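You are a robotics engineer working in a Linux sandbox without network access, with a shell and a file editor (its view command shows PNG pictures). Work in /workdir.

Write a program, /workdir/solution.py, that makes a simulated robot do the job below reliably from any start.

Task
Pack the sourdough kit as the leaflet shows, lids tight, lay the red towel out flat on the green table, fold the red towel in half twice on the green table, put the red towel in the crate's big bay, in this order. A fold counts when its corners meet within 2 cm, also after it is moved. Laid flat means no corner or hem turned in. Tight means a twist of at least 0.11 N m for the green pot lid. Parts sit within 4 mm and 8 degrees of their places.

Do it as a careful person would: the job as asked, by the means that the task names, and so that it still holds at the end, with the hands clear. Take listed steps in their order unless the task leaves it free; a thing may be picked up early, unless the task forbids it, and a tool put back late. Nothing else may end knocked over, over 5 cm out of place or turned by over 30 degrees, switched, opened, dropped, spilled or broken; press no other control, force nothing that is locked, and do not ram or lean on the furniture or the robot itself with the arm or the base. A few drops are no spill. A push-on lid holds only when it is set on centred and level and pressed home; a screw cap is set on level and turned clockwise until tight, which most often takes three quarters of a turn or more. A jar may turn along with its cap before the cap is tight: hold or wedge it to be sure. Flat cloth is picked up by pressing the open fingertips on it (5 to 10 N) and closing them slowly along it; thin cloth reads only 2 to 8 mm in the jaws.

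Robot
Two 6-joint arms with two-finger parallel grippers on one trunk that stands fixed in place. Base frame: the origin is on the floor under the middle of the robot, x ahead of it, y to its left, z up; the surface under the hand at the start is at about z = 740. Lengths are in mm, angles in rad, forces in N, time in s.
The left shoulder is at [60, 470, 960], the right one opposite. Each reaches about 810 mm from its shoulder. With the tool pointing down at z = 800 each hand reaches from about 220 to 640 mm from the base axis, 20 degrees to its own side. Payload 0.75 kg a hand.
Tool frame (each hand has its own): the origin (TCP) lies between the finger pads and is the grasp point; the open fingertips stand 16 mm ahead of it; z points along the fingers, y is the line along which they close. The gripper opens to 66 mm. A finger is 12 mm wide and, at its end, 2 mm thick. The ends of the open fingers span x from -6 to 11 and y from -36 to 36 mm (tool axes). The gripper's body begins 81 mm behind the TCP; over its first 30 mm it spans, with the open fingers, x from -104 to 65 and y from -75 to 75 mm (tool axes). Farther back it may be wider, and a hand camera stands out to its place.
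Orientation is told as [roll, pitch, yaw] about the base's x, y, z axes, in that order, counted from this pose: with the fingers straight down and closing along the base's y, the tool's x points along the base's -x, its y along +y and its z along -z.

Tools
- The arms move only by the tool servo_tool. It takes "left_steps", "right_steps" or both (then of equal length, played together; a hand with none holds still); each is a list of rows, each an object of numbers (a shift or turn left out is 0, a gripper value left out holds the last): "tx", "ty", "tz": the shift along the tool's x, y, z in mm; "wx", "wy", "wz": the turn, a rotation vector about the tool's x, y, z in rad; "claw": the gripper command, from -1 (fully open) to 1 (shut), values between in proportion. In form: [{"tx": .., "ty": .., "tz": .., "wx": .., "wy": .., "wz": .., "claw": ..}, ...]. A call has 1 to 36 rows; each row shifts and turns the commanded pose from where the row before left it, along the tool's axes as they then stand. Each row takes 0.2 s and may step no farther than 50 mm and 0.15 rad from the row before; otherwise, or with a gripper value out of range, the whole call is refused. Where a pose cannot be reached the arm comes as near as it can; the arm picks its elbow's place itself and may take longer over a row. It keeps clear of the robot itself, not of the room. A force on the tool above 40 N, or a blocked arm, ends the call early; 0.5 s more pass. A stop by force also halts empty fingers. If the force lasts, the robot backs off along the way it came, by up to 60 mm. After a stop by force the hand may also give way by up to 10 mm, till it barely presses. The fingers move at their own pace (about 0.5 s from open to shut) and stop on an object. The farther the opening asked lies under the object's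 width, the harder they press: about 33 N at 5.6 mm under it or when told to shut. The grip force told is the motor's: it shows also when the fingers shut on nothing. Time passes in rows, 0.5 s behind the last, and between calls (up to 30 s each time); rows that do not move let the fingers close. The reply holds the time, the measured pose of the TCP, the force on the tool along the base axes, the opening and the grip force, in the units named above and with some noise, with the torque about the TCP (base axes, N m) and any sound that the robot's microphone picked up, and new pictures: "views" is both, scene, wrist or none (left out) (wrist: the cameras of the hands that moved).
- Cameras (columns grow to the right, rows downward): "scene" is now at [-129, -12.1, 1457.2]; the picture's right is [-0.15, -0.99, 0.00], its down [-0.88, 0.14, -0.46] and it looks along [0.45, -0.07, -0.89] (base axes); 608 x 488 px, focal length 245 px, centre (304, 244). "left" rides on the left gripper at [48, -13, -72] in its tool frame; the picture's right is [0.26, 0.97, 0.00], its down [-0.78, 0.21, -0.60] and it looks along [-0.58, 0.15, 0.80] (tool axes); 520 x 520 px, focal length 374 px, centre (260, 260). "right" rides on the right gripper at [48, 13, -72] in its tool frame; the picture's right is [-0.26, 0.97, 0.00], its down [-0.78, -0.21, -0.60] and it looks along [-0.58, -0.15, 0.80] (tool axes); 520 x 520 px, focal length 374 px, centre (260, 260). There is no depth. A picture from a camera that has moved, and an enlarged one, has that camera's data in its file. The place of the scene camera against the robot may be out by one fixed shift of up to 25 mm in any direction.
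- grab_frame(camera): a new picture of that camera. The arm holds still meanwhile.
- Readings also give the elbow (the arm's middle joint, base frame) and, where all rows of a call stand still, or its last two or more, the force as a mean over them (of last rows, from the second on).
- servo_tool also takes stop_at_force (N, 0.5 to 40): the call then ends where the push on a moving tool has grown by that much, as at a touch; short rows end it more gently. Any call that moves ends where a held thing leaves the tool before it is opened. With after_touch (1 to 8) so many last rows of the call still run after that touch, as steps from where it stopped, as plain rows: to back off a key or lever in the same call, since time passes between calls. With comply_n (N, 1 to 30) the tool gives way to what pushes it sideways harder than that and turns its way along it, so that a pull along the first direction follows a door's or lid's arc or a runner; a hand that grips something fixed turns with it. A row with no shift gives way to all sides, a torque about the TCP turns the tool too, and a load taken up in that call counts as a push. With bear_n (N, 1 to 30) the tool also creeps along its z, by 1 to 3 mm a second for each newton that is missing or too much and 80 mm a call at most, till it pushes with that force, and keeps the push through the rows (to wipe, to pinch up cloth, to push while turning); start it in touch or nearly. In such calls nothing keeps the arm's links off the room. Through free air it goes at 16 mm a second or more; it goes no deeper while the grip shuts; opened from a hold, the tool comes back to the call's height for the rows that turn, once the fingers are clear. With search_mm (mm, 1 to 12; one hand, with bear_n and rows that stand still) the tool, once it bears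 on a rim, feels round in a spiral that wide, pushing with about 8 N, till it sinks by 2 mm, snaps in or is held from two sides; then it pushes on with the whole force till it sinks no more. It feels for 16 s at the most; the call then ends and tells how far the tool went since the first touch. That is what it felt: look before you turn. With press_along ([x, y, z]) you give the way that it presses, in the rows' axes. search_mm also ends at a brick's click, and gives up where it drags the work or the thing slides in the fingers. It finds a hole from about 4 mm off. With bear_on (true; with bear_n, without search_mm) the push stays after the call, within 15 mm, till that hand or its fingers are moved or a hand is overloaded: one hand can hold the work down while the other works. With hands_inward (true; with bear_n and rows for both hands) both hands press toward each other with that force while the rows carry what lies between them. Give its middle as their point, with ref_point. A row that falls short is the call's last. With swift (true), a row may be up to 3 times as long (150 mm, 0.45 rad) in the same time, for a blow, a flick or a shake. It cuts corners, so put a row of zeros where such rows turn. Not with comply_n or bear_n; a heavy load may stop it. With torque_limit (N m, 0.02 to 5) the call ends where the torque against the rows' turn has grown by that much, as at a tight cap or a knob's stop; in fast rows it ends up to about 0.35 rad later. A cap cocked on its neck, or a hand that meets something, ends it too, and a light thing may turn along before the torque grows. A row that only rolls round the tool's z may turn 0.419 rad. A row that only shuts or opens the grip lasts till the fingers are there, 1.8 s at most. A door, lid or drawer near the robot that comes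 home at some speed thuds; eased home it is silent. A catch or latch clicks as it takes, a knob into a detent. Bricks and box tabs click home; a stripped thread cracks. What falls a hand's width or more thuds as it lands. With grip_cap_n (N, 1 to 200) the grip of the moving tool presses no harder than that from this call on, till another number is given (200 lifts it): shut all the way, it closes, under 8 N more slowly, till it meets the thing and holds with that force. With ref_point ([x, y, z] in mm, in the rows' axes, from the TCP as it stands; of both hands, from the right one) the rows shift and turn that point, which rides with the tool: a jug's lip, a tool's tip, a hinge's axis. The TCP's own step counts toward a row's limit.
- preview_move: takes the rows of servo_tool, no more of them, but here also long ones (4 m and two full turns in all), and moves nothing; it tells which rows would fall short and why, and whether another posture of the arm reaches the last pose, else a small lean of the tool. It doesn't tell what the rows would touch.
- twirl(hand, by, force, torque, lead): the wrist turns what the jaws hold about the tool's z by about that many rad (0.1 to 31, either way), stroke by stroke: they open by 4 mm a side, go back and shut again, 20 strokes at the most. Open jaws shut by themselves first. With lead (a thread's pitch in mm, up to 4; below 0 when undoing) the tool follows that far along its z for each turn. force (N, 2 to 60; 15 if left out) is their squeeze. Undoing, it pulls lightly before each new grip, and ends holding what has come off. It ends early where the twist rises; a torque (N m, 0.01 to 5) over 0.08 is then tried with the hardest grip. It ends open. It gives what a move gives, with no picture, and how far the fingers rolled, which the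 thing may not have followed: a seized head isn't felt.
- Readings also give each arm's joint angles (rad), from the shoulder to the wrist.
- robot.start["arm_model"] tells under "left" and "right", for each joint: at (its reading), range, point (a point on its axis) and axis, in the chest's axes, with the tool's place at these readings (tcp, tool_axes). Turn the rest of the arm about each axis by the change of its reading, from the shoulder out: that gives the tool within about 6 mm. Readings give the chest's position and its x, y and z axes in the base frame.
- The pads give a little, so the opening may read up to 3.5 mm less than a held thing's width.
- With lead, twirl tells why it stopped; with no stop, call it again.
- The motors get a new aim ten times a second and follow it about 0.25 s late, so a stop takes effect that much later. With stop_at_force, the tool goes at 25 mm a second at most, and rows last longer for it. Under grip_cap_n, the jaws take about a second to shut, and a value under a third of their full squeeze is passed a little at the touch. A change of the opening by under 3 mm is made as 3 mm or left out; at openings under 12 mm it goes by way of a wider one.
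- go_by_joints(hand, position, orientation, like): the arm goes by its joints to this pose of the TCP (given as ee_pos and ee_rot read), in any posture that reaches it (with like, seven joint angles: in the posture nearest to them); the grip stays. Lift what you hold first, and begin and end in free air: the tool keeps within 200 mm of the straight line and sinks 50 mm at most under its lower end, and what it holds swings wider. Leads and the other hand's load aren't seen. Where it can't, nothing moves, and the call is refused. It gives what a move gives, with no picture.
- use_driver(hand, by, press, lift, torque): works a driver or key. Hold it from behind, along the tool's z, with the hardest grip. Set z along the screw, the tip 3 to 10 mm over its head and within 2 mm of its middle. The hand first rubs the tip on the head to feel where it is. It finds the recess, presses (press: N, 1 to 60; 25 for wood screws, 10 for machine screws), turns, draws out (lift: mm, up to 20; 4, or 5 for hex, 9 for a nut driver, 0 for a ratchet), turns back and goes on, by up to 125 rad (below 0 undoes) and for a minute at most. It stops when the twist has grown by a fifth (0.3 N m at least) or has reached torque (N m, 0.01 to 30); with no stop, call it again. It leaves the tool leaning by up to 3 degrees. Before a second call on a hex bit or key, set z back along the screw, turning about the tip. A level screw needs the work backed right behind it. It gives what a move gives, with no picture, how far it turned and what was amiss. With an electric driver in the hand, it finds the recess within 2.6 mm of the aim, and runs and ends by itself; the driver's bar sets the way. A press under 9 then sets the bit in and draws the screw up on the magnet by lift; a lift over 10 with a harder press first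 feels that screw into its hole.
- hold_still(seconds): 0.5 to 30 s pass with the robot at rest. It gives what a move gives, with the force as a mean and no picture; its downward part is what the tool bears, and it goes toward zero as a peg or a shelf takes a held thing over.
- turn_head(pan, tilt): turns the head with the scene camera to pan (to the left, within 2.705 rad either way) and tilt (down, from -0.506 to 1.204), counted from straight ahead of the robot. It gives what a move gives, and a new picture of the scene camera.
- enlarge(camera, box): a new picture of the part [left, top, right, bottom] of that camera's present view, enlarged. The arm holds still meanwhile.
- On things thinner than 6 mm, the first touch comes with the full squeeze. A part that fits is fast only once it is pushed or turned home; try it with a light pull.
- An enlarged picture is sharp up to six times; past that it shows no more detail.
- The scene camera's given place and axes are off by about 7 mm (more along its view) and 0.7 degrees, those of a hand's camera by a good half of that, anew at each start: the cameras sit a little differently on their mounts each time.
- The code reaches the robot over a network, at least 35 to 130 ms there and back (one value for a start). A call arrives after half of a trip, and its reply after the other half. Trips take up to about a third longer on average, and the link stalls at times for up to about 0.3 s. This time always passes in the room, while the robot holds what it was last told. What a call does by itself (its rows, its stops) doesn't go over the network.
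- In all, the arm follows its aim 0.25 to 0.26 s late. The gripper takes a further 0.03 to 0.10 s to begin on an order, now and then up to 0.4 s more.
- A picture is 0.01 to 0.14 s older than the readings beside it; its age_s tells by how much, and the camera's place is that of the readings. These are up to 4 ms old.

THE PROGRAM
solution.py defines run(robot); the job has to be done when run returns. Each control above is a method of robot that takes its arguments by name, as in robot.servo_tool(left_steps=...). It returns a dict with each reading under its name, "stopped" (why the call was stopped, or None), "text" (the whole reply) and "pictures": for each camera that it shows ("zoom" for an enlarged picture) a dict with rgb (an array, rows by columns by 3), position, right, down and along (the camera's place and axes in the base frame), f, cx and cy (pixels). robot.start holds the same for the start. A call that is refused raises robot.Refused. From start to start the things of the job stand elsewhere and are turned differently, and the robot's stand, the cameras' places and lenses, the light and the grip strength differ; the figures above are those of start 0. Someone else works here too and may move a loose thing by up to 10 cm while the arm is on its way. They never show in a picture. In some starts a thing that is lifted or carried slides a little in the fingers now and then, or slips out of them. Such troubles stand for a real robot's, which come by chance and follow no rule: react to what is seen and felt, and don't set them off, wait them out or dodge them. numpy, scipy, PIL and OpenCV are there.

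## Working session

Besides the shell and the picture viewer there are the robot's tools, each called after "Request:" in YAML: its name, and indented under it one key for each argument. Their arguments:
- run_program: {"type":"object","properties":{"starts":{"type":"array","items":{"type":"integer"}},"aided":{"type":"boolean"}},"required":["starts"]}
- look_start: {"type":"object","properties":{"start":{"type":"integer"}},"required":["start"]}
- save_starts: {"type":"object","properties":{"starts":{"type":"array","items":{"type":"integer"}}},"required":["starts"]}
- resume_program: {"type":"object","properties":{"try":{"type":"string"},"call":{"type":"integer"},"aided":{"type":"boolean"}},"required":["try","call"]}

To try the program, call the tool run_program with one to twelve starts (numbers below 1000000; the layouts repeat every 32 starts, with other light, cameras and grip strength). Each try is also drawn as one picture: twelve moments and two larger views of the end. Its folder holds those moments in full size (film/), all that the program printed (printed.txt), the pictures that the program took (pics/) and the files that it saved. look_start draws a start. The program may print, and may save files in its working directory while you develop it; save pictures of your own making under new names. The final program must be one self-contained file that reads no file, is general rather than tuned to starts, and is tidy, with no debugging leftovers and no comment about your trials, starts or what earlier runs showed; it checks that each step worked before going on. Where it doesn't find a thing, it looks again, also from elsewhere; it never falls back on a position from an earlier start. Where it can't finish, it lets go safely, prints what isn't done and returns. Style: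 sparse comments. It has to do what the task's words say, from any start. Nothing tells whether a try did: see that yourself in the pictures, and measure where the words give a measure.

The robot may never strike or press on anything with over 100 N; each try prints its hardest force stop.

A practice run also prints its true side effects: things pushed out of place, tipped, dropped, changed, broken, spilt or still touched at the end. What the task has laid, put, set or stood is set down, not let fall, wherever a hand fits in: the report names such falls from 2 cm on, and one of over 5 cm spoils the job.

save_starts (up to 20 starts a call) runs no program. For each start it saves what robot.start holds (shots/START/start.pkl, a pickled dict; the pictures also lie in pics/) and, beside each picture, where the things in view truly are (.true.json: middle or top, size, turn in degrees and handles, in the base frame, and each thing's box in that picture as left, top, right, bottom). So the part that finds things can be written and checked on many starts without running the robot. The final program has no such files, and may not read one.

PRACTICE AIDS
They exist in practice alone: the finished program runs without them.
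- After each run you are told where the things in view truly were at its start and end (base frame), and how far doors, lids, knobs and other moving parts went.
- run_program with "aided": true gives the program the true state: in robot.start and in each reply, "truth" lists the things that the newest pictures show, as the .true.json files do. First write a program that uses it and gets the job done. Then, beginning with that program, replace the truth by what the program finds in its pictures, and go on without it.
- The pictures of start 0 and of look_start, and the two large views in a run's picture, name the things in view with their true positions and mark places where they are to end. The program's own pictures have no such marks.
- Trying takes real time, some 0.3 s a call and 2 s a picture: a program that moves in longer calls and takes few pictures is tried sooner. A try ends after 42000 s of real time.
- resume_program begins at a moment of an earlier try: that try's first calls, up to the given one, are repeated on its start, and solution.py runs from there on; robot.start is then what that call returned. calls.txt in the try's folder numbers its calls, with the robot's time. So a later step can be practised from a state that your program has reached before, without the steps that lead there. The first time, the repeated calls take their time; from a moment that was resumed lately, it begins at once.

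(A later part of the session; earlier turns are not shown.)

```bash
cd /workdir && cat src/75_fold.py
```

```text
# ---------------------------------------------------------------- handling the towel

GAPE = 50.0
ONE_LAYER, TWO_LAYERS = 0.8, 4.0  # the least widths of fresh pinches
Grasp = collections.namedtuple('Grasp', 'point way play')  # the fingers close along way, give or take play degrees


def tip_grasp(tip):
    """A pinch with the outer fingertip just inside the tip; at a true corner it closes across the long hem."""
    if tip.hem is None:
        return Grasp(tip.point - (GAPE / 2 + 10) * tip.out, -tip.out, 40 if tip.angle < 75 * DEG else 90)
    side = -np.sqrt(2) * tip.out - tip.hem
    way = unit(side + 0.18 * tip.hem)
    return Grasp(tip.point + 14 * tip.hem + 6 * side + GAPE / 2 * way, way, 20)


def limb(arm, T):
    """Points of the hand and the forearm."""
    q = arm.joints(T)
    elbow = arm.shoulder + spin(q[0] * Z) @ spin(q[1] * Y) @ UPPER
    core = np.vstack([np.linspace(carry(T, -110 * Z), wrist(T), 4), np.linspace(wrist(T), elbow, 10)])
    return np.vstack([carry(T, hand_points(GAPE))] + [core + 35 * way for way in (X, Y, Z, -X, -Y, -Z)])


class Hands:
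    """Pinches, carries and lets go of cloth."""

    def __init__(self, rig, scene):
        self.rig, self.scene = rig, scene
        self.holding = []  # the latest last

    def span(self):
        return norm(self.holding[0].tip - self.holding[-1].tip)

    def move(self, *legs, speed=210.0, rest=0):
        arrived = self.rig.go(*legs, speed=speed, rest=rest, touching=len(legs[0]) > 1)
        log('  moved', arrived, [(arm.side, arm.miss(T), arm.width, int(180 - tilt(T) / DEG), self.rig.reply[arm.side + '_ft_force']) for arm, T in legs[-1].items()])  #DBG
        if not arrived:
            self.jaws(self.holding, [0])
        if any(arm.width < ONE_LAYER for arm in self.holding):
            raise Trouble('the towel slipped out of the fingers')
        if not arrived:
            self.rig.go(legs[-1], speed=speed / 2)

    def jaws(self, arms, widths, shifts=None):
        """Takes the fingers through the widths, briskly if the hands shift meanwhile; tells whether they got to the end."""
        rows = {arm: [{'claw': float(1 - 2 * width / OPEN)} for width in widths] for arm in arms}
        for arm, shift in (shifts or {}).items():
            path = [shifted(arm.aim, (k + 1) / len(widths) * shift) for k in range(len(widths))]
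            for row, step in zip(rows[arm], arm.rows(path)):
                row.update(step)
        return self.rig.play(rows)

    def bear(self, poses, force):
        self.rig.follow({arm: arm.path(shifted(T, 8 * Z), 90) + arm.path(arm.pressing(force, T), 70, shifted(T, 8 * Z))
                         for arm, T in poses.items()}, touching=True)

    def approach(self, poses, gape):
        if any(arm.strain(T) > 1.1 for arm, T in poses.items()):
            raise Trouble('the towel cannot be reached')
        self.jaws(poses, [gape])
        Relief(self.scene, 'towel').travel({arm: shifted(T, 40 * Z) for arm, T in poses.items()}, 0)

    def level(self):
        """Touches the table with each fingertip, to learn at which roll both bear alike."""
        relief, poses, heights = Relief(self.scene), {}, []
        for arm in self.rig.arms:
            spots = [pose([x, arm.sign * y, TABLE], downward(-arm.sign * 60 * DEG)) @ pose(-TIP)
                     for x in range(350, 540, 30) for y in range(120, 440, 30) if abs(arm.sign * y - self.scene.table.foot[1]) < 540]
            poses[arm] = min(spots, key=lambda T: relief.cost(arm, shifted(T, Z), hand_points(OPEN)))
        self.jaws(poses, [OPEN])
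        relief.travel({arm: shifted(T, 20 * Z) for arm, T in poses.items()}, 0)
        for side in (1, -1):
            tip = TIP + side * (OPEN / 2 + 2) * Y
            self.bear({arm: T @ pose(tip, spin(side * 3 * DEG * X)) @ pose(-tip) for arm, T in poses.items()}, 9)
            heights.append([carry(arm.tool, tip)[2] for arm in poses])
        for arm, roll in zip(poses, np.subtract(*heights) / (OPEN + 4)):
            log('level', arm.side, '%.2f' % (roll / DEG), heights, arm.tip)  #DBG
            arm.correct_roll(roll * (abs(roll) < 1.5 * DEG))
        self.withdraw(poses, 130)

    def gather(self, poses, ways, gape, force):
        """The outer fingertips gather the cloth along the ways, or with no way both do, slowly."""
        shut = {arm: shifted(T, gape / 2 * ways[arm]) for arm, T in poses.items()}
        for _ in range(3):
            shifts = {arm: gape / 2 * ways[arm] for arm in poses if ways[arm].any()}
            self.bear({arm: shifted(T, -shifts.get(arm, 0)) for arm, T in shut.items()}, force)
            if self.jaws(poses, np.linspace(gape, 0, 2 + int(gape / (5 if shifts else 9)))[1:], shifts):
                break
            gape = max(arm.width for arm in poses)
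        else:
            self.jaws(poses, [0])
        for arm, T in shut.items(): log('pinch', arm.side, carry(T, TIP), 'lean %.0f' % (180 - tilt(T) / DEG), arm.miss(T), arm.width, gape, force)  #DBG
        return shut

    def pinch(self, poses, ways, gape, doubled=False):
        """Tells whether all hands caught cloth. To catch both layers of doubled cloth takes a firmer push."""
        shut = self.gather(poses, ways, gape, 20 if doubled else 9)
        for force in (23, 26):
            thin = {arm: T for arm, T in poses.items() if doubled and arm.width < TWO_LAYERS}
            if thin:
                self.jaws(thin, np.linspace(12, gape, 4))
                self.gather(thin, ways, gape, force)
        caught = all(arm.width > (0.6 * TWO_LAYERS if doubled else ONE_LAYER) for arm in poses)
        self.rig.go({arm: shifted(T, 12 * Z) for arm, T in shut.items()}, speed=50)
        self.holding += poses
        return caught

    def smooth_out(self, poses, ways, gape, pull=0):
        """Opens the fingers while they bear down, the outer ones against the ways, which spreads the pleats again.

        Before that they draw the cloth between the hands taut by pull."""
        self.bear(poses, 6)
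        if pull:
            self.rig.follow({arm: arm.path(arm.pressing(6, shifted(T, -pull * ways[arm])), 40, arm.aim)
                             for arm, T in poses.items()}, touching=True)
            log('  pulled', pull, [(arm.side, arm.miss(T)) for arm, T in poses.items()])  #DBG
        self.jaws(poses, np.linspace(12, gape, 6), {arm: -(gape / 2 + 4) * way for arm, way in ways.items()})
        log('  smoothed', [(arm.side, arm.miss(T), arm.width) for arm, T in poses.items()])  #DBG
        self.withdraw(poses)

    def slip_off(self, way, by=18):
        """The leading fingers open a little, and the others tip the pleat over that way."""
        self.jaws(self.holding, (12, 16, 16), {arm: 5 * way for arm in self.holding})
        self.rig.go({arm: shifted(arm.tool, 9 * Z) for arm in self.holding})
        self.jaws(self.holding, (20, 25, 30), {arm: (by + 7) * way for arm in self.holding})
        self.jaws(self.holding, (30, 30, GAPE), {arm: 40 * Z for arm in self.holding})
        self.withdraw(self.holding)

    def let_go(self, arms):
        """Lowers what these hands hold, and opens them there."""
        relief, goals = Relief(self.scene, 'towel'), {}
        for arm in set(arms) & set(self.holding):
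            room = -relief.depths(carry(arm.tool, hand_points(GAPE)))[2]
            if room > 30:
                goals[arm] = reaching(arm, arm.tip - (room - 15) * Z, arm.tool[:3, :3])
        if goals:
            self.rig.go(goals)
        self.jaws(arms, [GAPE])
        self.withdraw(arms)

    def withdraw(self, arms, rise=20):
        self.holding = [arm for arm in self.holding if arm not in arms]
        raised = {arm: shifted(arm.tool, rise * Z) for arm in arms}
        self.rig.go(raised, {arm: T @ pose(-40 * Z) for arm, T in raised.items()}, speed=130)
        self.rig.park(arms)

    def recover(self):
        """Takes away the hands that hold nothing."""
        self.holding = [arm for arm in self.holding if arm.width > ONE_LAYER]
        empty = [arm for arm in self.rig.arms if arm not in self.holding]
        if empty:
            self.let_go(empty)


class Drape:
    """The towel as both hands hold it on a line, with cloth that long hanging from them.

    The line is given by its middle and by the bearing across it, away from the robot."""

    def __init__(self, hands, length, edge=0, gape=GAPE, doubled=False):
        self.hands, self.arms, self.gape, self.doubled = hands, hands.rig.arms, gape, doubled
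        self.length, self.drop, self.edge = length, length + 12, edge
        self.middle = self.angle = self.span = None
        self.ahead = 0 * X  # the way it has been flung

    def poses(self, middle, angle, wider=0):
        along = heading(angle + np.pi / 2)
        return {arm: self.hand(arm, middle + arm.sign * (self.span / 2 + wider) * along, angle) for arm in self.arms}

    def hand(self, arm, point, angle):
        """Close together the hands lean apart, the nearer one more. On the table the fingertips stay level."""
        lean = np.interp(self.span, (170, 290), (1, 0)) * (25 + 9 * arm.sign * np.sin(angle))
        yaw = angle - arm.sign * np.pi / 2
        R = spin(5 * DEG * self.edge * heading(angle - np.pi / 2)) @ downward(yaw, lean * DEG)
        if point[2] < TABLE + 4:
            return reaching(arm, point, R, 0, yaw + np.pi * (np.cos(yaw - arm.radial(point)) < 0), 0.88)
        outward = heading(arm.radial(point))
        spare = (10 + 20 * (self.ahead.any() if point[2] > TABLE + 80 else max(self.ahead @ outward, 0))) * outward
        toward = angle + np.pi * (heading(angle) @ outward < 0) if self.ahead.any() else None
        return shifted(reaching(arm, point + spare, R, 0, toward, 0.8), -spare)

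    def ways(self):
        return {arm: self.edge * heading(self.angle) for arm in self.arms}

    def approach(self, left, right):
        self.middle, self.span = np.r_[(left + right)[:2] / 2, TABLE + 2], max(norm(left - right), 130)
        self.angle = bearing(np.cross(left - right, Z))
        if any(arm.strain(T) > 1.1 for arm, T in self.poses(self.middle, self.angle).items()):
            raise Trouble('the towel cannot be reached')
        self.hands.approach(self.poses(self.middle + 30 * Z, self.angle, 30 * (self.span < 250)), self.gape)

    def pick_up(self):
        poses, ways = self.poses(self.middle, self.angle), self.ways()
        self.hands.move({arm: shifted(T, 35 * Z) for arm, T in poses.items()}, speed=120)
        held = self.hands.pinch(poses, ways, self.gape, self.doubled)
        left, right = (carry(poses[arm], TIP) + self.gape / 2 * ways[arm] for arm in self.arms)
        self.middle, self.span = (left + right) / 2 + 12 * Z, norm(left - right)
        if held:
            self.span *= 1.022
            self.sweep(self.middle, self.angle, *[(0.3 * z * self.edge, z) for z in (70, self.drop + 40)])
        else:
            self.smooth_out()
        return held

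    def sweep(self, origin, angle, *offsets, speed=150, rest=0):
        """Takes the line through places given by how far they lie behind and above the origin."""
        legs = []
        for behind, above in offsets:
            middle = origin + behind * heading(angle) + above * Z
            count = int(max(norm(middle - self.middle) / (0.2 * speed), abs(angle - self.angle) / 0.09)) + 2
            legs += list(map(self.poses, np.linspace(self.middle, middle, count), np.linspace(self.angle, angle, count)))[1:]
            self.middle, self.angle = middle, angle
        self.hands.move(*legs, speed=240, rest=rest)

    def comb(self):
        """Draws the hanging cloth over the edge of the plate, so that all its hems curl away from the robot."""
        drop, back = self.drop, 10 * np.sqrt(self.drop - 25)
        snap(self.hands.rig, 'lifted')  #DBG
        self.sweep(np.array([PLATE[0], 0, PLATE[1]]), 0, (50, drop - 55), (-back, drop - 50), (20 - back, drop + 15), (90, drop + 15))

    def lay(self, end, angle, lead, edge=NEAR):
        """Lays the cloth down toward the end, where that edge is to be.

        It lands too far off by lead and is drawn up low over the ground, which makes all its layers taut."""
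        drop = self.drop
        landing = [(drop - 22, drop + 55), (drop, drop + 40), (drop, drop + 7), (drop - 55, drop - 25),
                   (.45 * drop - 5, .63 * drop), (.18 * drop - 5, .33 * drop), (10, 24), (-2, 8), (-lead, 7)]
        landing = np.add(landing, (lead, 0)) * (edge, 1)
        self.sweep(end, angle, landing[0])
        self.sweep(end, angle, *landing[1:3], speed=100, rest=2)
        snap(self.hands.rig, 'hung')  #DBG
        self.sweep(end, angle, *landing[3:], speed=120)
        snap(self.hands.rig, 'laid')  #DBG

    def fling(self, end, angle, edge):
        """Swings the cloth back and draws it briskly down to the end, so that all its layers land trailing."""
        swing = np.array([(50, 1.08), (155, 1.08), (260, 1.04), (142, .7), (42, .28), (15, .19)]) * (edge, self.drop)
        self.ahead = -edge * heading(angle)
        self.sweep(end, angle, swing[0] + (0, 25), swing[0], rest=3)
        snap(self.hands.rig, 'hung')  #DBG
        middles = [end + behind * heading(angle) + above * Z for behind, above in swing[1:]]
        legs = [self.poses(middle, angle) for middle in middles]
        self.hands.rig.follow({arm: [leg[arm] for leg in legs] for arm in self.arms}, touching=True, swift=True)
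        log('  flung', self.hands.rig.reply['time_s'], [(arm.miss(T), arm.width) for arm, T in legs[-1].items()]); snap(self.hands.rig, 'flung')  #DBG
        self.middle = middles[-1]
        self.sweep(end, angle, (4 * edge, 12), (-6 * edge, 7), speed=80)
        snap(self.hands.rig, 'laid')  #DBG

    def smooth_out(self):
        self.span -= 4
        self.hands.smooth_out(self.poses(np.r_[self.middle[:2], TABLE + 2], self.angle), self.ways(), self.gape)


class Sheet(Drape):
    """The open towel, held by the corners of its near or its far edge. Far out the hands lean off the leaflet."""

    turned_over = False

    def hand(self, arm, point, angle):
        yaw = angle + arm.sign * self.edge * (135 if self.turned_over else 45) * DEG
        toward = yaw if self.edge == FAR and not self.turned_over else None
        return reaching(arm, point, downward(yaw), np.interp(point[0], (430, 520), (0, 22)), toward)

    def ways(self):
        return {arm: self.edge * heading(self.angle - arm.sign * self.edge * 45 * DEG) for arm in self.arms}

    def stretch(self):
        """Moves the hands apart till the hem holds them back."""
        while self.span < min(self.hands.span() + 8, LONG - 60):
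            self.span += 12
            self.sweep(self.middle, self.angle, (0, 0))
        log('stretched', self.span, self.hands.span())  #DBG
        self.span = self.hands.span() + 2


class Folder:
    """Works in a lane of the table to the left of the crate; its origin is the middle of the flat towel's near hem."""

    def __init__(self, rig, scene):
        self.rig, self.scene, self.hands = rig, scene, Hands(rig, scene)
< truncated lines 282-312 >
...er each miss."""
        relief = Relief(self.scene, 'towel')
        for gape in (GAPE, GAPE + 8, OPEN):
            poses, ways = {}, {}
            for arm, grasp in plan(self.look()).items():
                point = grasp.point + 0.7 * (gape - GAPE) * grasp.way
                cost, poses[arm] = self.pinching(arm, grasp._replace(point=point), relief)
                if cost == np.inf:
                    raise Trouble('the towel cannot be reached')
                ways[arm] = poses[arm][:3, 1] * np.sign(poses[arm][:3, 1] @ grasp.way)
            self.hands.approach(poses, gape)
            if self.hands.pinch(poses, ways, gape):
                return
            self.hands.let_go(poses)
        raise Trouble('the fingers miss the towel')

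    def first_grip(self, outline):
        """The handiest tip."""
        relief = Relief(self.scene, 'towel')
        tips = sorted(outline.tips, key=lambda tip: tip.angle)[:3]
        tips += [outline.extreme(way)._replace(angle=np.pi, hem=None) for way in (Y, -Y, -X)]
        middle = outline.points.mean(0)
        tips += [Tip((middle + point) / 2 - 35 * X, -X, 2 * np.pi, None) for point in (middle, *outline.middles())]
        _, arm, tip = min(((self.pinching(arm, tip_grasp(tip), relief)[0] / 3 + tip.angle / DEG + 30 * (tip.hem is None)
                            + 100 * (tip.point[0] < 265), arm, tip) for arm in self.rig.arms for tip in tips), key=first)
        return {arm: tip_grasp(tip)}

    def regrip(self, outline):
        """A hand that holds a long hem which lies on top keeps it, and the other hand takes its end.

        Failing that, the latest grip is kept, and the other hand takes the trailing corner on its side."""
        holding, span, relief = self.hands.holding, self.hands.span(), Relief(self.scene, 'towel')
        if 0 < span < LONG and outline.lies_open():
            return self.hands.let_go(self.rig.arms)
        other = dict(itertools.permutations(self.rig.arms))
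        ends = [(outline.hem_end(keeper.tip), keeper) for keeper in holding]
        options = [(self.pinching(other[keeper], tip_grasp(end), relief)[0], end, keeper) for end, keeper in ends if end]
        _, end, keeper = min([(np.inf, None, holding[-1])] + options, key=first)
        arm = other[keeper]
        log('REGRIP', arm.side, bool(end), [int(min(o[0], 999)) for o in options])  #DBG
        if arm in holding:
            self.hands.let_go([arm])
            if not end and span < LONG and outline.area < 0.33:
                return
        self.pinch(lambda outline: {arm: tip_grasp(outline.hem_end(keeper.tip) or end if end else outline.trailing(arm))})

    def hanging(self, x, ys, z, least=0):
        return {arm: reaching(arm, np.array([x, y, TABLE + max(z, 15)]), downward(-arm.sign * 50 * DEG), least)
                for arm, y in ys.items()}

    def stretch(self):
        """Moves the hands apart till the towel holds them back; returns their places across the lane."""
        middle, span = self.origin[1], max(self.hands.span(), 200)
        while span < 520:
            self.hands.move(self.hanging(430, {arm: middle + arm.sign * span / 2 for arm in self.rig.arms}, 420))
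            if self.hands.span() < span - 8:
                break
            span += 20
        log('span', span, self.hands.span())  #DBG
        return {arm: middle + arm.sign * (self.hands.span() / 2 + 1) for arm in self.rig.arms}

    def hanging_length(self):
        try:
            outline, top = self.look(), self.hands.holding[0].tip
        except Trouble:
            return 200  # too short to hang into the picture
        eye, lowest = outline.view.eye, outline.extreme(-X).point
        bottom = eye + (lowest - eye) * (top[0] - 8 - eye[0]) / (lowest[0] - eye[0])
        log('length', top[2] - bottom[2], top)  #DBG
        return np.clip(top[2] - bottom[2], 150, 490)

    def trail(self):
        """Lets the towel hang and draws it away over the table, so that its lowest part trails toward the robot."""
        holding, self.scene.towel[:] = self.hands.holding, 0
        top = max(arm.tip[2] for arm in holding) + 60
        self.hands.move({arm: reaching(arm, np.r_[arm.tip[:2], top], arm.tool[:3, :3]) for arm in holding})
        if len(holding) == 1:
            lanes = [{holding[0]: holding[0].sign * y} for y in (70, 0, 0, 40, 130)]
            self.hands.move(self.hanging(390, lanes.pop(0), 540), rest=3)
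        else:
            lanes = [self.stretch()] * 4
        length = self.hanging_length()
        self.hands.move(self.hanging(232, lanes[0], length + 35), rest=3)
        self.hands.move(*[self.hanging(x, ys, length + z, 24)
                          for (x, z), ys in zip(((240, 15), (410, -65), (583, -290)), lanes[1:])], speed=160)

    def lift(self, drape, plan, height=2):
        """Lifts the towel by the two points that plan(outline, deeper) gives, farther in after each miss."""
        for deeper in (0, 2, 4, 6):
            outline = self.look(height)
            drape.approach(*plan(outline, deeper))
            if outline.has_moved(self.picture()):
                log('MOVED')  #DBG
                self.rig.park()
            elif drape.pick_up():
                return drape
        raise Trouble('the fingers miss the towel')

    def spread(self, outline, held, edge):
        """Lifts the towel by the corners of one edge and lays it out so that they form that or the other edge."""
        def plan(outline, deeper):
            left, right = (tip.point for tip in outline.ends(held))
            along = (26 + deeper) * unit(left - right)
            return np.array([left - along, right + along]) + held * np.cross(along, Z)

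        depth = SHORT if held == edge else np.clip(outline.sides[1::2].max(), SHORT - 50, SHORT)
        sheet = self.lift(Sheet(self.hands, depth - 44, held), plan)
        if outline.hem(held)[0] < LONG - 12:
            sheet.stretch()
        sheet.turned_over = held != edge
        if edge == NEAR:
            sheet.comb()
        sheet.lay(self.origin + (44 if edge == NEAR else depth - 44) * X, 0, 5, edge)
        if sheet.turned_over:
            self.hands.let_go(self.rig.arms)
        else:
            sheet.smooth_out()

    def iron(self, outline, corners, pull=0, height=2):
        """Strokes flat a corner for each hand: the inner fingertip pins the cloth, the outer one skims over it."""
        relief, poses, ways = Relief(self.scene, 'towel'), {}, {}
        for k in corners:
            arm, corner, lack = self.rig.arms[k < 2], outline.corners[k], outline.lacks()[k]
            way = unit(outline.corners.mean(0) - corner)
            inside = np.clip(lack + max(44, lack + 8), 56, 130)
            cost, T = self.pinching(arm, Grasp(corner + (inside - 35) * way, way, 30), relief)
            if cost < np.inf and all(norm(gap(T, other)[:3]) > 220 for other in poses.values()):
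                ways[arm] = way = unit(T[:3, 1] * (T[:3, 1] @ way))
                poses[arm] = pose(corner + inside * way, spin(3 * DEG * np.cross(Z, way)) @ T[:3, :3]) @ pose(-TIP)
        if not poses:
            return outline
        self.hands.approach(poses, 0)
        self.hands.smooth_out(poses, ways, 62, pull * (len(poses) == 2))
        return self.look(height)

    def smooth(self, outline, landed):
        """Irons the corners of the edge that landed last; a towel in shape is drawn taut and ironed crosswise."""
        if not outline.measures(LONG, SHORT, 32):
            return self.iron(outline, [k for k in ((0, 3) if landed == NEAR else (1, 2)) if outline.ears()[k]])
        for pair in ([0, 2], [1, 3]):
            slack = np.hypot(LONG, SHORT) - norm(np.subtract(*outline.corners[pair]))
            lacks = outline.lacks()
            outline = self.iron(outline, pair, np.clip(slack / 2, 0, 12) + 5)
            outline = self.iron(outline, [k for k in pair if outline.ears()[k] and outline.lacks()[k] < lacks[k] - 5])
        return outline

    def neaten(self, outline):
        """Lifts the open towel by the edge that landed last and lays it out anew; tells whether it got flat.

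        A corner that ironing does not bring out is tucked under, so the towel is then turned over."""
        landed = NEAR
        for rounds_left in reversed(range(8)):
            outline = self.smooth(outline, landed)
            length = outline.hem(landed)[0]
            log('NEATEN', landed, outline.ears(), outline.is_whole(NEAR), outline.is_whole(FAR), '%.0f' % length, outline.is_flat())  #DBG
            if outline.is_flat() or not rounds_left or outline.area < 0.55 or length < 0.7 * LONG:
                return outline.is_flat()
            edge = NEAR if outline.ears().any() and length > LONG - 60 else landed
            log('SPREAD', 'N' if landed == NEAR else 'X' if edge == NEAR else 'F')  #DBG
            self.spread(outline, landed, edge)
            outline, landed = self.look(), -edge

    def flatten(self, deadline):
        blind = 0
        while self.rig.reply['time_s'] < deadline and blind < 4:
            try:
                outline = self.look()
                if self.hands.holding:
                    self.regrip(outline)
                elif outline.lies_open() and self.neaten(outline):
                    return
                else:
                    self.pinch(self.first_grip)
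                blind = 0
            except Trouble as trouble:
                log('TROUBLE', trouble)  #DBG
                self.hands.recover()
                if not self.hands.holding:
                    self.scene.survey()
                    blind += 1
            while self.hands.holding:
                try:
                    self.trail()
                    break
                except Trouble as trouble:
                    log('TROUBLE', trouble)  #DBG
                    self.hands.let_go(sorted(self.hands.holding, key=lambda arm: arm.width)[:1])
        raise Trouble('the towel does not lie flat')

    def take_off_crate(self):
        """Moves the towel to the lane if it lies in or on the crate."""
        if (footprint(carry(self.scene.crate.T, 0.9 * CRATE_CORNERS)) * self.scene.towel > 0).sum() > 200:
            self.pinch(self.first_grip)
            arm = self.hands.holding[0]
            way = (min(arm.tip[0], 480), arm.tip[1], 200), (380, 0, 400), (400, 110, 200)
            self.hands.move(*[self.hanging(x, {arm: y}, z) for x, y, z in way])
            self.hands.let_go([arm])
            self.scene.survey()

    def halve(self, drape, sides, margins, offset):
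        """Lifts the towel by the middles of two sides, so that both halves hang.

        The half that will lie below goes round the fingertips, so it is given more length by the offset."""
        def plan(outline, deeper):
            left, right = outline.middles()[sides]
            along = unit(left - right)
            return np.array([left - (margins[0] + deeper) * along, right + margins[1] * along]) + offset * np.cross(along, Z)

        return self.lift(drape, plan, 3)

    def fold_lengthwise(self):
        """Leaves the doubled towel aslant, so that each hand reaches the middle of one long side."""
        x, angle = max(self.origin[0] + 52, 355), 25 * DEG
        drape = self.halve(Drape(self.hands, (SHORT - GAPE) / 2), [3, 1], (18, 18), 6)
        drape.comb()
        drape.lay(np.array([x, 0.4 * x - 50, TABLE]) + GAPE / 2 * heading(angle), angle, 15)
        self.hands.slip_off(-heading(angle))
        outline = self.iron(self.look(4), [1, 2], height=4)
        log('fold1', np.int32(outline.stripe_depths(*outline.corners[[1, 2]])))  #DBG
        if not outline.measures(LONG, SHORT / 2 - 2, 15):
            raise Trouble('the first fold is uneven')

    def fold_across(self):
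        """Returns the way that the new crease faces."""
        x = self.origin[0]
        end, angle, edge = np.array([x + 165, -5, TABLE]), -63 * DEG, FAR
        V = DBG.get('V', 'A')  #DBG
        if V != 'A': end, angle, edge = np.array([x + 42, 40, TABLE]), 0, NEAR  #DBG
        drape = self.halve(Drape(self.hands, (LONG - GAPE) / 2, doubled=True), [2, 0], (24, 12), 4 * edge)
        drape.comb() if V != 'A' else snap(self.rig, 'lifted')  #DBG
        drape.fling(end, angle, edge)
        DBG.get('again', lambda *a: 0)(drape, end, angle, edge)  #DBG
        self.hands.slip_off(drape.ahead)
        if not self.look(8).is_quartered():
            raise Trouble('the second fold is uneven')
        return drape.ahead

    def towing(self, arm, T, way):
        """The tool poses that tow the folded towel, held at the edge that faces that way, over the wall into the bay."""
        C, angle, past = self.scene.crate.T, bearing(way), -np.inf
        axle, path = carry(T, TIP) - 130 * way, []
        while past < 190:
            turn = wrap(bearing(carry(C, (carry(inverse(C), axle)[1] - 110) * Y) - axle) - angle)
            angle += np.clip(turn, -0.1, 0.1)
            axle = axle + 14 * heading(angle) * (abs(turn) < 0.3)
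            point = axle + 130 * heading(angle)
            past = 195 - carry(inverse(C), point)[1]
            point[2] = TABLE + np.interp(past, (-110, -30, 25, 80, 130, 190), (14, 85, 85, 52, 42, 13))
            path.append(reaching(arm, point, spin((angle - bearing(way)) * Z) @ T[:3, :3]))
        return path

    def stow(self, facing):
        """Pinches the middle of the crease that faces about that way, and tows the towel into the bay."""
        arm, crate = self.rig.right, self.scene.crate
        for deeper in (0, 2, 4, 6):
            outline = self.look(14)
            sides = zip(np.roll(outline.corners, 1, 0), outline.corners)
            way, middle = max(((np.cross(unit(b - a), Z), (a + b) / 2) for a, b in sides), key=lambda side: side[0] @ facing)
            R = spin(8 * DEG * np.cross(Z, way)) @ downward(bearing(way) + np.pi / 2)
            T = reaching(arm, middle - (28 + deeper) * way - 12 * Z, R, 0, bearing(way) + np.pi / 2, 0.8)
            T = shifted(T, GAPE / 2 * way)
            self.hands.approach({arm: T}, GAPE)
            snap(self.rig, 'nose', ['right'])  #DBG
            if not outline.has_moved(self.picture()) and self.hands.pinch({arm: T}, {arm: -way}, GAPE):
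                break
            self.hands.let_go([arm])
        else:
            raise Trouble('the fingers miss the folded towel')
        path = self.towing(arm, pose(arm.tip, R) @ pose(-TIP), way)
        k = np.argmax([T[2, 3] for T in path]); self.hands.move(*[{arm: T} for T in path[:k]], speed=160); snap(self.rig, 'wall'); path = path[k:]  #DBG
        self.hands.move(*[{arm: T} for T in path], speed=160)
        snap(self.rig, 'towed')  #DBG
        self.hands.slip_off(-crate.T[:3, 1], 12)
        self.scene.survey()
        outline = self.look(12)
        if (np.abs(carry(inverse(crate.T), outline.points) - Crate.BAY) > 135).any() or not outline.is_quartered():
            raise Trouble('the towel does not lie folded in the bay')
```

```bash
cd /workdir && sed -n 278,316p src/75_fold.py && cat src/70_towel.py src/90_run.py
```

```text
    """Works in a lane of the table to the left of the crate; its origin is the middle of the flat towel's near hem."""

    def __init__(self, rig, scene):
        self.rig, self.scene, self.hands = rig, scene, Hands(rig, scene)

    @property
    def origin(self):
        crate = carry(self.scene.crate.T, CRATE_CORNERS)[:, 1].max()
        return np.array([max(self.scene.table.foot[0] - 340, 268), np.clip(crate + 245, 30, 120), TABLE])

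    def picture(self):
        lane = self.origin + [[-25, -400, 0], [-25, 400, 0], [480, 0, 0]]
        return self.rig.overview(np.vstack([lane, GRID[self.scene.towel > 0]]), 1040)

    def look(self, height=2):
        return Outline(self.picture(), TABLE + height)

    def pinching(self, arm, grasp, relief):
        """The cost and the tool pose of the best way to make that pinch."""
        others = [cKDTree(limb(other, other.tool)) for other in self.hands.holding if other is not arm]
        options = []
        for half, off in itertools.product((-90, 90), range(-grasp.play, grasp.play + 1, 10)):
            yaw = bearing(grasp.way) + (half + off) * DEG
            for least in (0, 14, 28):
                T = reaching(arm, grasp.point, downward(yaw), least, yaw)
                cost = relief.cost(arm, shifted(T, 6 * Z), hand_points(GAPE), 35) / 3 + abs(off) + (180 - tilt(T) / DEG) / 2
                cramped = any(arm.strain(shifted(T, side * OPEN / 2 * T[:3, 1] - 12 * Z)) > 0.95 for side in (1, -1))
                astride = relief.depths(carry(T, np.linspace(TIP - OPEN / 2 * Y, TIP + OPEN / 2 * Y, 12)))[2] > 10
                if cost < np.inf and not cramped and not astride and all(other.query(limb(arm, T))[0].min() > 20 for other in others):
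                    options.append((cost + 15 * abs(wrap(yaw - arm.radial(grasp.point))), T))
                    break
        return min(options, key=first, default=(np.inf, None))

    def pinch(self, plan):
        """Pinches the towel where plan(outline) says, farther in after each miss."""
        relief = Relief(self.scene, 'towel')
        for gape in (GAPE, GAPE + 8, OPEN):
            poses, ways = {}, {}
            for arm, grasp in plan(self.look()).items():
# ---------------------------------------------------------------- seeing the towel

LONG, SHORT = 393.0, 353.0
STRIPES = 34.0  # their distance from the long hems
NEAR, FAR = 1, -1
Tip = collections.namedtuple('Tip', 'point out angle hem')


def quadrangle(points):
    """The near right, far right, far left and near left corner, from a line fitted to each side."""
    box = np.c_[cv2.boxPoints(cv2.minAreaRect(np.float32(points[:, :2]))), points[:4, 2]]
    box = box[np.argsort([bearing(corner - box.mean(0)) for corner in box])]
    lines = []
    for a, b in zip(np.roll(box, 1, 0), box):
        along, inward = unit(b - a), np.cross(Z, unit(b - a))
        s, depth = (points - a) @ along, (points - a) @ inward
        near = (np.abs(s / norm(b - a) - 0.5) < 0.38) & (depth < 0.4 * depth.max())
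        slope, offset = stats.siegelslopes(depth[near], s[near]) if near.sum() > 20 else (0, 0)
        normal = inward - slope * along
        lines.append(np.r_[normal[:2], -offset - normal @ a])
    meets = np.cross(lines, np.roll(lines, -1, 0))
    return np.c_[meets[:, :2] / meets[:, 2:], box[:, 2]]


class Outline:
    """The towel's outline in a scene picture, cast on the plane at z, and its pointed places."""

    def __init__(self, view, z=TABLE + 2):
        self.red = red = morph(view.tint('red') > 0.5, cv2.MORPH_OPEN, 1)
        pale = (view.tint('table') < 0.3) & (view.rgb[..., 1] > 0.9 * np.median(view.rgb[..., 1]))
        self.view, self.stripes = view, np.float32(pale & ~red & morph(red, cv2.MORPH_CLOSE, 14))
        patches = blobs(morph(red | (self.stripes > 0), cv2.MORPH_CLOSE, 4), 3000)
        if not patches:
            raise Trouble('the towel is not in view')
        pixels = max(cv2.findContours(np.uint8(patches[0]), cv2.RETR_EXTERNAL, cv2.CHAIN_APPROX_NONE)[0], key=len)
        points = ndimage.gaussian_filter1d(view.onto(pixels[:, 0], z), 1.5, axis=0, mode='wrap')
        run = np.r_[0, np.cumsum(norm(np.diff(points, axis=0), axis=1))]
        self.points = np.stack([np.interp(np.arange(0, run[-1], 2.0), run, column) for column in points.T], 1)
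        self.area = cv2.contourArea(np.float32(self.points[:, :2])) / (LONG * SHORT)
        self.corners = quadrangle(self.points)
        self.sides = norm(self.corners - np.roll(self.corners, 1, 0), axis=1)  # near, right, far, left
        before, after = (unit(np.roll(self.points, 18 * way, 0) - np.roll(self.points, 3 * way, 0)) for way in (1, -1))
        angles = np.arctan2(np.cross(after, before)[:, 2], (before * after).sum(1)) % (2 * np.pi)
        bulge = self.points - ndimage.gaussian_filter1d(self.points, 8, axis=0, mode='wrap')
        height = norm(bulge, axis=1) * (angles < 140 * DEG)
        peaks = (height > 2) & (height == ndimage.maximum_filter1d(height, 25, mode='wrap'))
        self.tips = [self.tip(k, -unit(before[k] + after[k]), angles[k]) for k in np.flatnonzero(peaks)]
        show_outline(view, self)  #DBG

    def tip(self, k, out, angle):
        """The stripes run beside the long hem, so they end in the other edge of a true corner."""
        inside = np.roll(self.points, -k, 0) - 9 * out
        before, after = (sample(self.stripes, self.view.project(inside[way * np.arange(4, 23)])).mean() for way in (-1, 1))
        is_corner = abs(before - after) > 0.15 and 60 * DEG < angle < 125 * DEG
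        hem = spin(np.sign(before - after) * 135 * DEG * Z) @ out if is_corner else None
        return Tip(self.points[k] + 1.5 * out, out, angle, hem)

    def extreme(self, way):
        """The tip that sticks out farthest that way."""
        point = self.points[(self.points @ way).argmax()]
        close = self.points[norm(self.points - point, axis=1) < 45]
        return min([tip for tip in self.tips if norm(tip.point - point) < 25]
                   + [Tip(point, unit(point - close.mean(0)), np.pi, None)], key=lambda tip: tip.angle)

    def trailing(self, arm):
        return self.extreme(unit([-1, 0.45 * arm.sign, 0]))

    def hem_end(self, hold):
        """The corner at the other end of the long hem that is held at that point, if its stripes show that it lies on top."""
        start, contour = self.view.onto(self.view.project(hold), self.points[0, 2]), np.float32(self.points[:, :2])
        for patch in blobs(morph(self.stripes, cv2.MORPH_CLOSE, 7), 1500):
            points = self.view.onto(np.argwhere(patch)[:, ::-1], start[2])
            far = norm(points - start, axis=1)
            end = points[far > far.max() - 5].mean(0)
            hem = unit(points[far > far.max() - 100].mean(0) - end)
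            spans = far.min() < min(130, far.max() - 170) and 250 < norm(end - hold) < 380
            if spans and hem @ unit(start - end) > 0.75 and end[0] < hold[0] - 90:
                side = min(np.cross(hem, (Z, -Z)), key=lambda side: cv2.pointPolygonTest(contour, (end + 70 * hem + 50 * side)[:2], True))
                corner = Tip(end + STRIPES * side - 2 * hem, unit(side - hem), np.pi / 2, hem)
                return corner if cv2.pointPolygonTest(contour, corner.point[:2], True) > -12 else corner._replace(point=end + 12 * side)

    def ends(self, edge):
        """The left and the right tip of the near or the far edge."""
        return [self.extreme(unit([-edge, side, 0])) for side in (1, -1)]

    def middles(self):
        """The places on the near, right, far and left side that lie halfway between the very tips of the corners."""
        before, after = (unit(self.corners - np.roll(self.corners, way, 0)) for way in (1, -1))
        tips = np.array([self.points[far > far.max() - 3].mean(0) for far in unit(before + after) @ self.points.T])
        halfway = (tips + np.roll(tips, 1, 0)) / 2
        edge = self.points[cKDTree(self.points).query(halfway, 21)[1]].mean(1)
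        return edge + ((halfway - edge) * before).sum(1, keepdims=True) * before

    def has_moved(self, view):
        return (morph(view.tint('red') > 0.5, cv2.MORPH_OPEN, 2) & ~morph(self.red, cv2.MORPH_DILATE, 6)).sum() > 800

    def stripe_depths(self, left, right):
        """How far the stripes lie behind the edge between the two points, at places along it; 0 where none show."""
        edge = self.points[cKDTree(self.points).query(np.linspace(left, right, 16)[1:-1])[1]]
        depths = np.arange(0, 80, 2.0)
        marks = sample(self.stripes, self.view.project(edge[:, None] + depths[:, None] * np.cross(unit(left - right), Z)))
        return (marks.sum(1) > 3) * (marks @ depths) / (marks.sum(1) + 1e-6)

    def hem(self, edge):
        """The length of that edge, and the depths of the stripes behind it."""
        left, right = (tip.point for tip in self.ends(edge)[::edge])
        return norm(left - right), self.stripe_depths(left, right)

    def lies_open(self):
        """Whether it is spread with a long hem toward the robot, turned in or not."""
        left, right = (tip.point for tip in self.ends(NEAR))
        length, depths = self.hem(NEAR)
        return self.area > 0.55 and length > max(0.7 * LONG, 2.4 * abs(left[0] - right[0])) and (depths > 0).mean() > 0.7

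    def is_whole(self, edge):
        """Whether that edge is a long hem in its full length."""
        length, depths = self.hem(edge)
        return abs(length - LONG) < 18 and (np.abs(depths - STRIPES) < 9).mean() > 0.75

    def lacks(self):
        """How far the cloth stays short of each corner."""
        return cKDTree(self.points).query(self.corners)[0]

    def ears(self):
        """Which corners are turned in."""
        tips = [self.extreme(unit(corner - self.corners.mean(0))) for corner in self.corners]
        return np.array([tip.angle for tip in tips]) / DEG + self.lacks() > 122

    def flaw(self):
        """How far it strays from a four-sided shape."""
        sides = np.vstack([np.linspace(a, b, 30) for a, b in zip(np.roll(self.corners, 1, 0), self.corners)])
        return cKDTree(self.points).query(sides)[0].max()

    def measures(self, width, depth, tolerance):
        return np.abs(self.sides - (width, depth, width, depth)).max() < tolerance

    def is_quartered(self):
        return self.measures(SHORT / 2, SHORT / 2, 40) and 0.17 < self.area < 0.28

    def is_flat(self):
        return (self.measures(LONG, SHORT + 3, 15) and self.flaw() < 15 and not self.ears().any()
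                and self.is_whole(NEAR) and self.is_whole(FAR))
# ---------------------------------------------------------------- the job

PATIENCE = 1500.0  # seconds after which the towel is not begun again


def put_towel_away(scene, packer, folder):
    """Begins again with laying the towel out whenever a later step comes out wrong."""
    with contextlib.suppress(Trouble):
        packer.set_rest_aside()
        folder.hands.level()
    deadline = scene.rig.reply['time_s'] + PATIENCE
    for tries_left in reversed(range(5)):
        try:
            folder.take_off_crate()
            packer.push_crate_aside()
            checkpoint(scene, 'aside')  #DBG
            folder.flatten(deadline)
            checkpoint(scene, 'flat')  #DBG
            folder.fold_lengthwise()
            checkpoint(scene, 'fold1')  #DBG
            facing = folder.fold_across()
            checkpoint(scene, 'fold2', facing=facing)  #DBG
            scene.survey()
            return folder.stow(facing)
        except Trouble:
            log('TOWEL TROUBLE', _sys.exc_info()[1])  #DBG
            folder.hands.let_go(scene.rig.arms)
            scene.survey()
            if not tries_left:
                raise


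def run(robot):
    rig = Rig(robot)
    scene = Scene(rig)
    packer, folder = Packer(rig, scene), Folder(rig, scene)
    undone = 'the kit is not packed, and the towel is not folded and put away'
    try:
        scene.survey()
        gauge(scene)  #DBG
        scene.calibrate()
        packer.pack()
        checkpoint(scene, 'packed')  #DBG
        undone = 'the towel is not folded and put away'
        put_towel_away(scene, packer, folder)
        print('Done: the kit is packed, and the folded towel lies in the bay.')
    except Trouble as trouble:
        print(f'Not done: {undone} ({trouble}).')
    try:
        packer.let_go()
        packer.put_rest_back()
    except Trouble as trouble:
        print(f'Not done: tidying up ({trouble}).')
```

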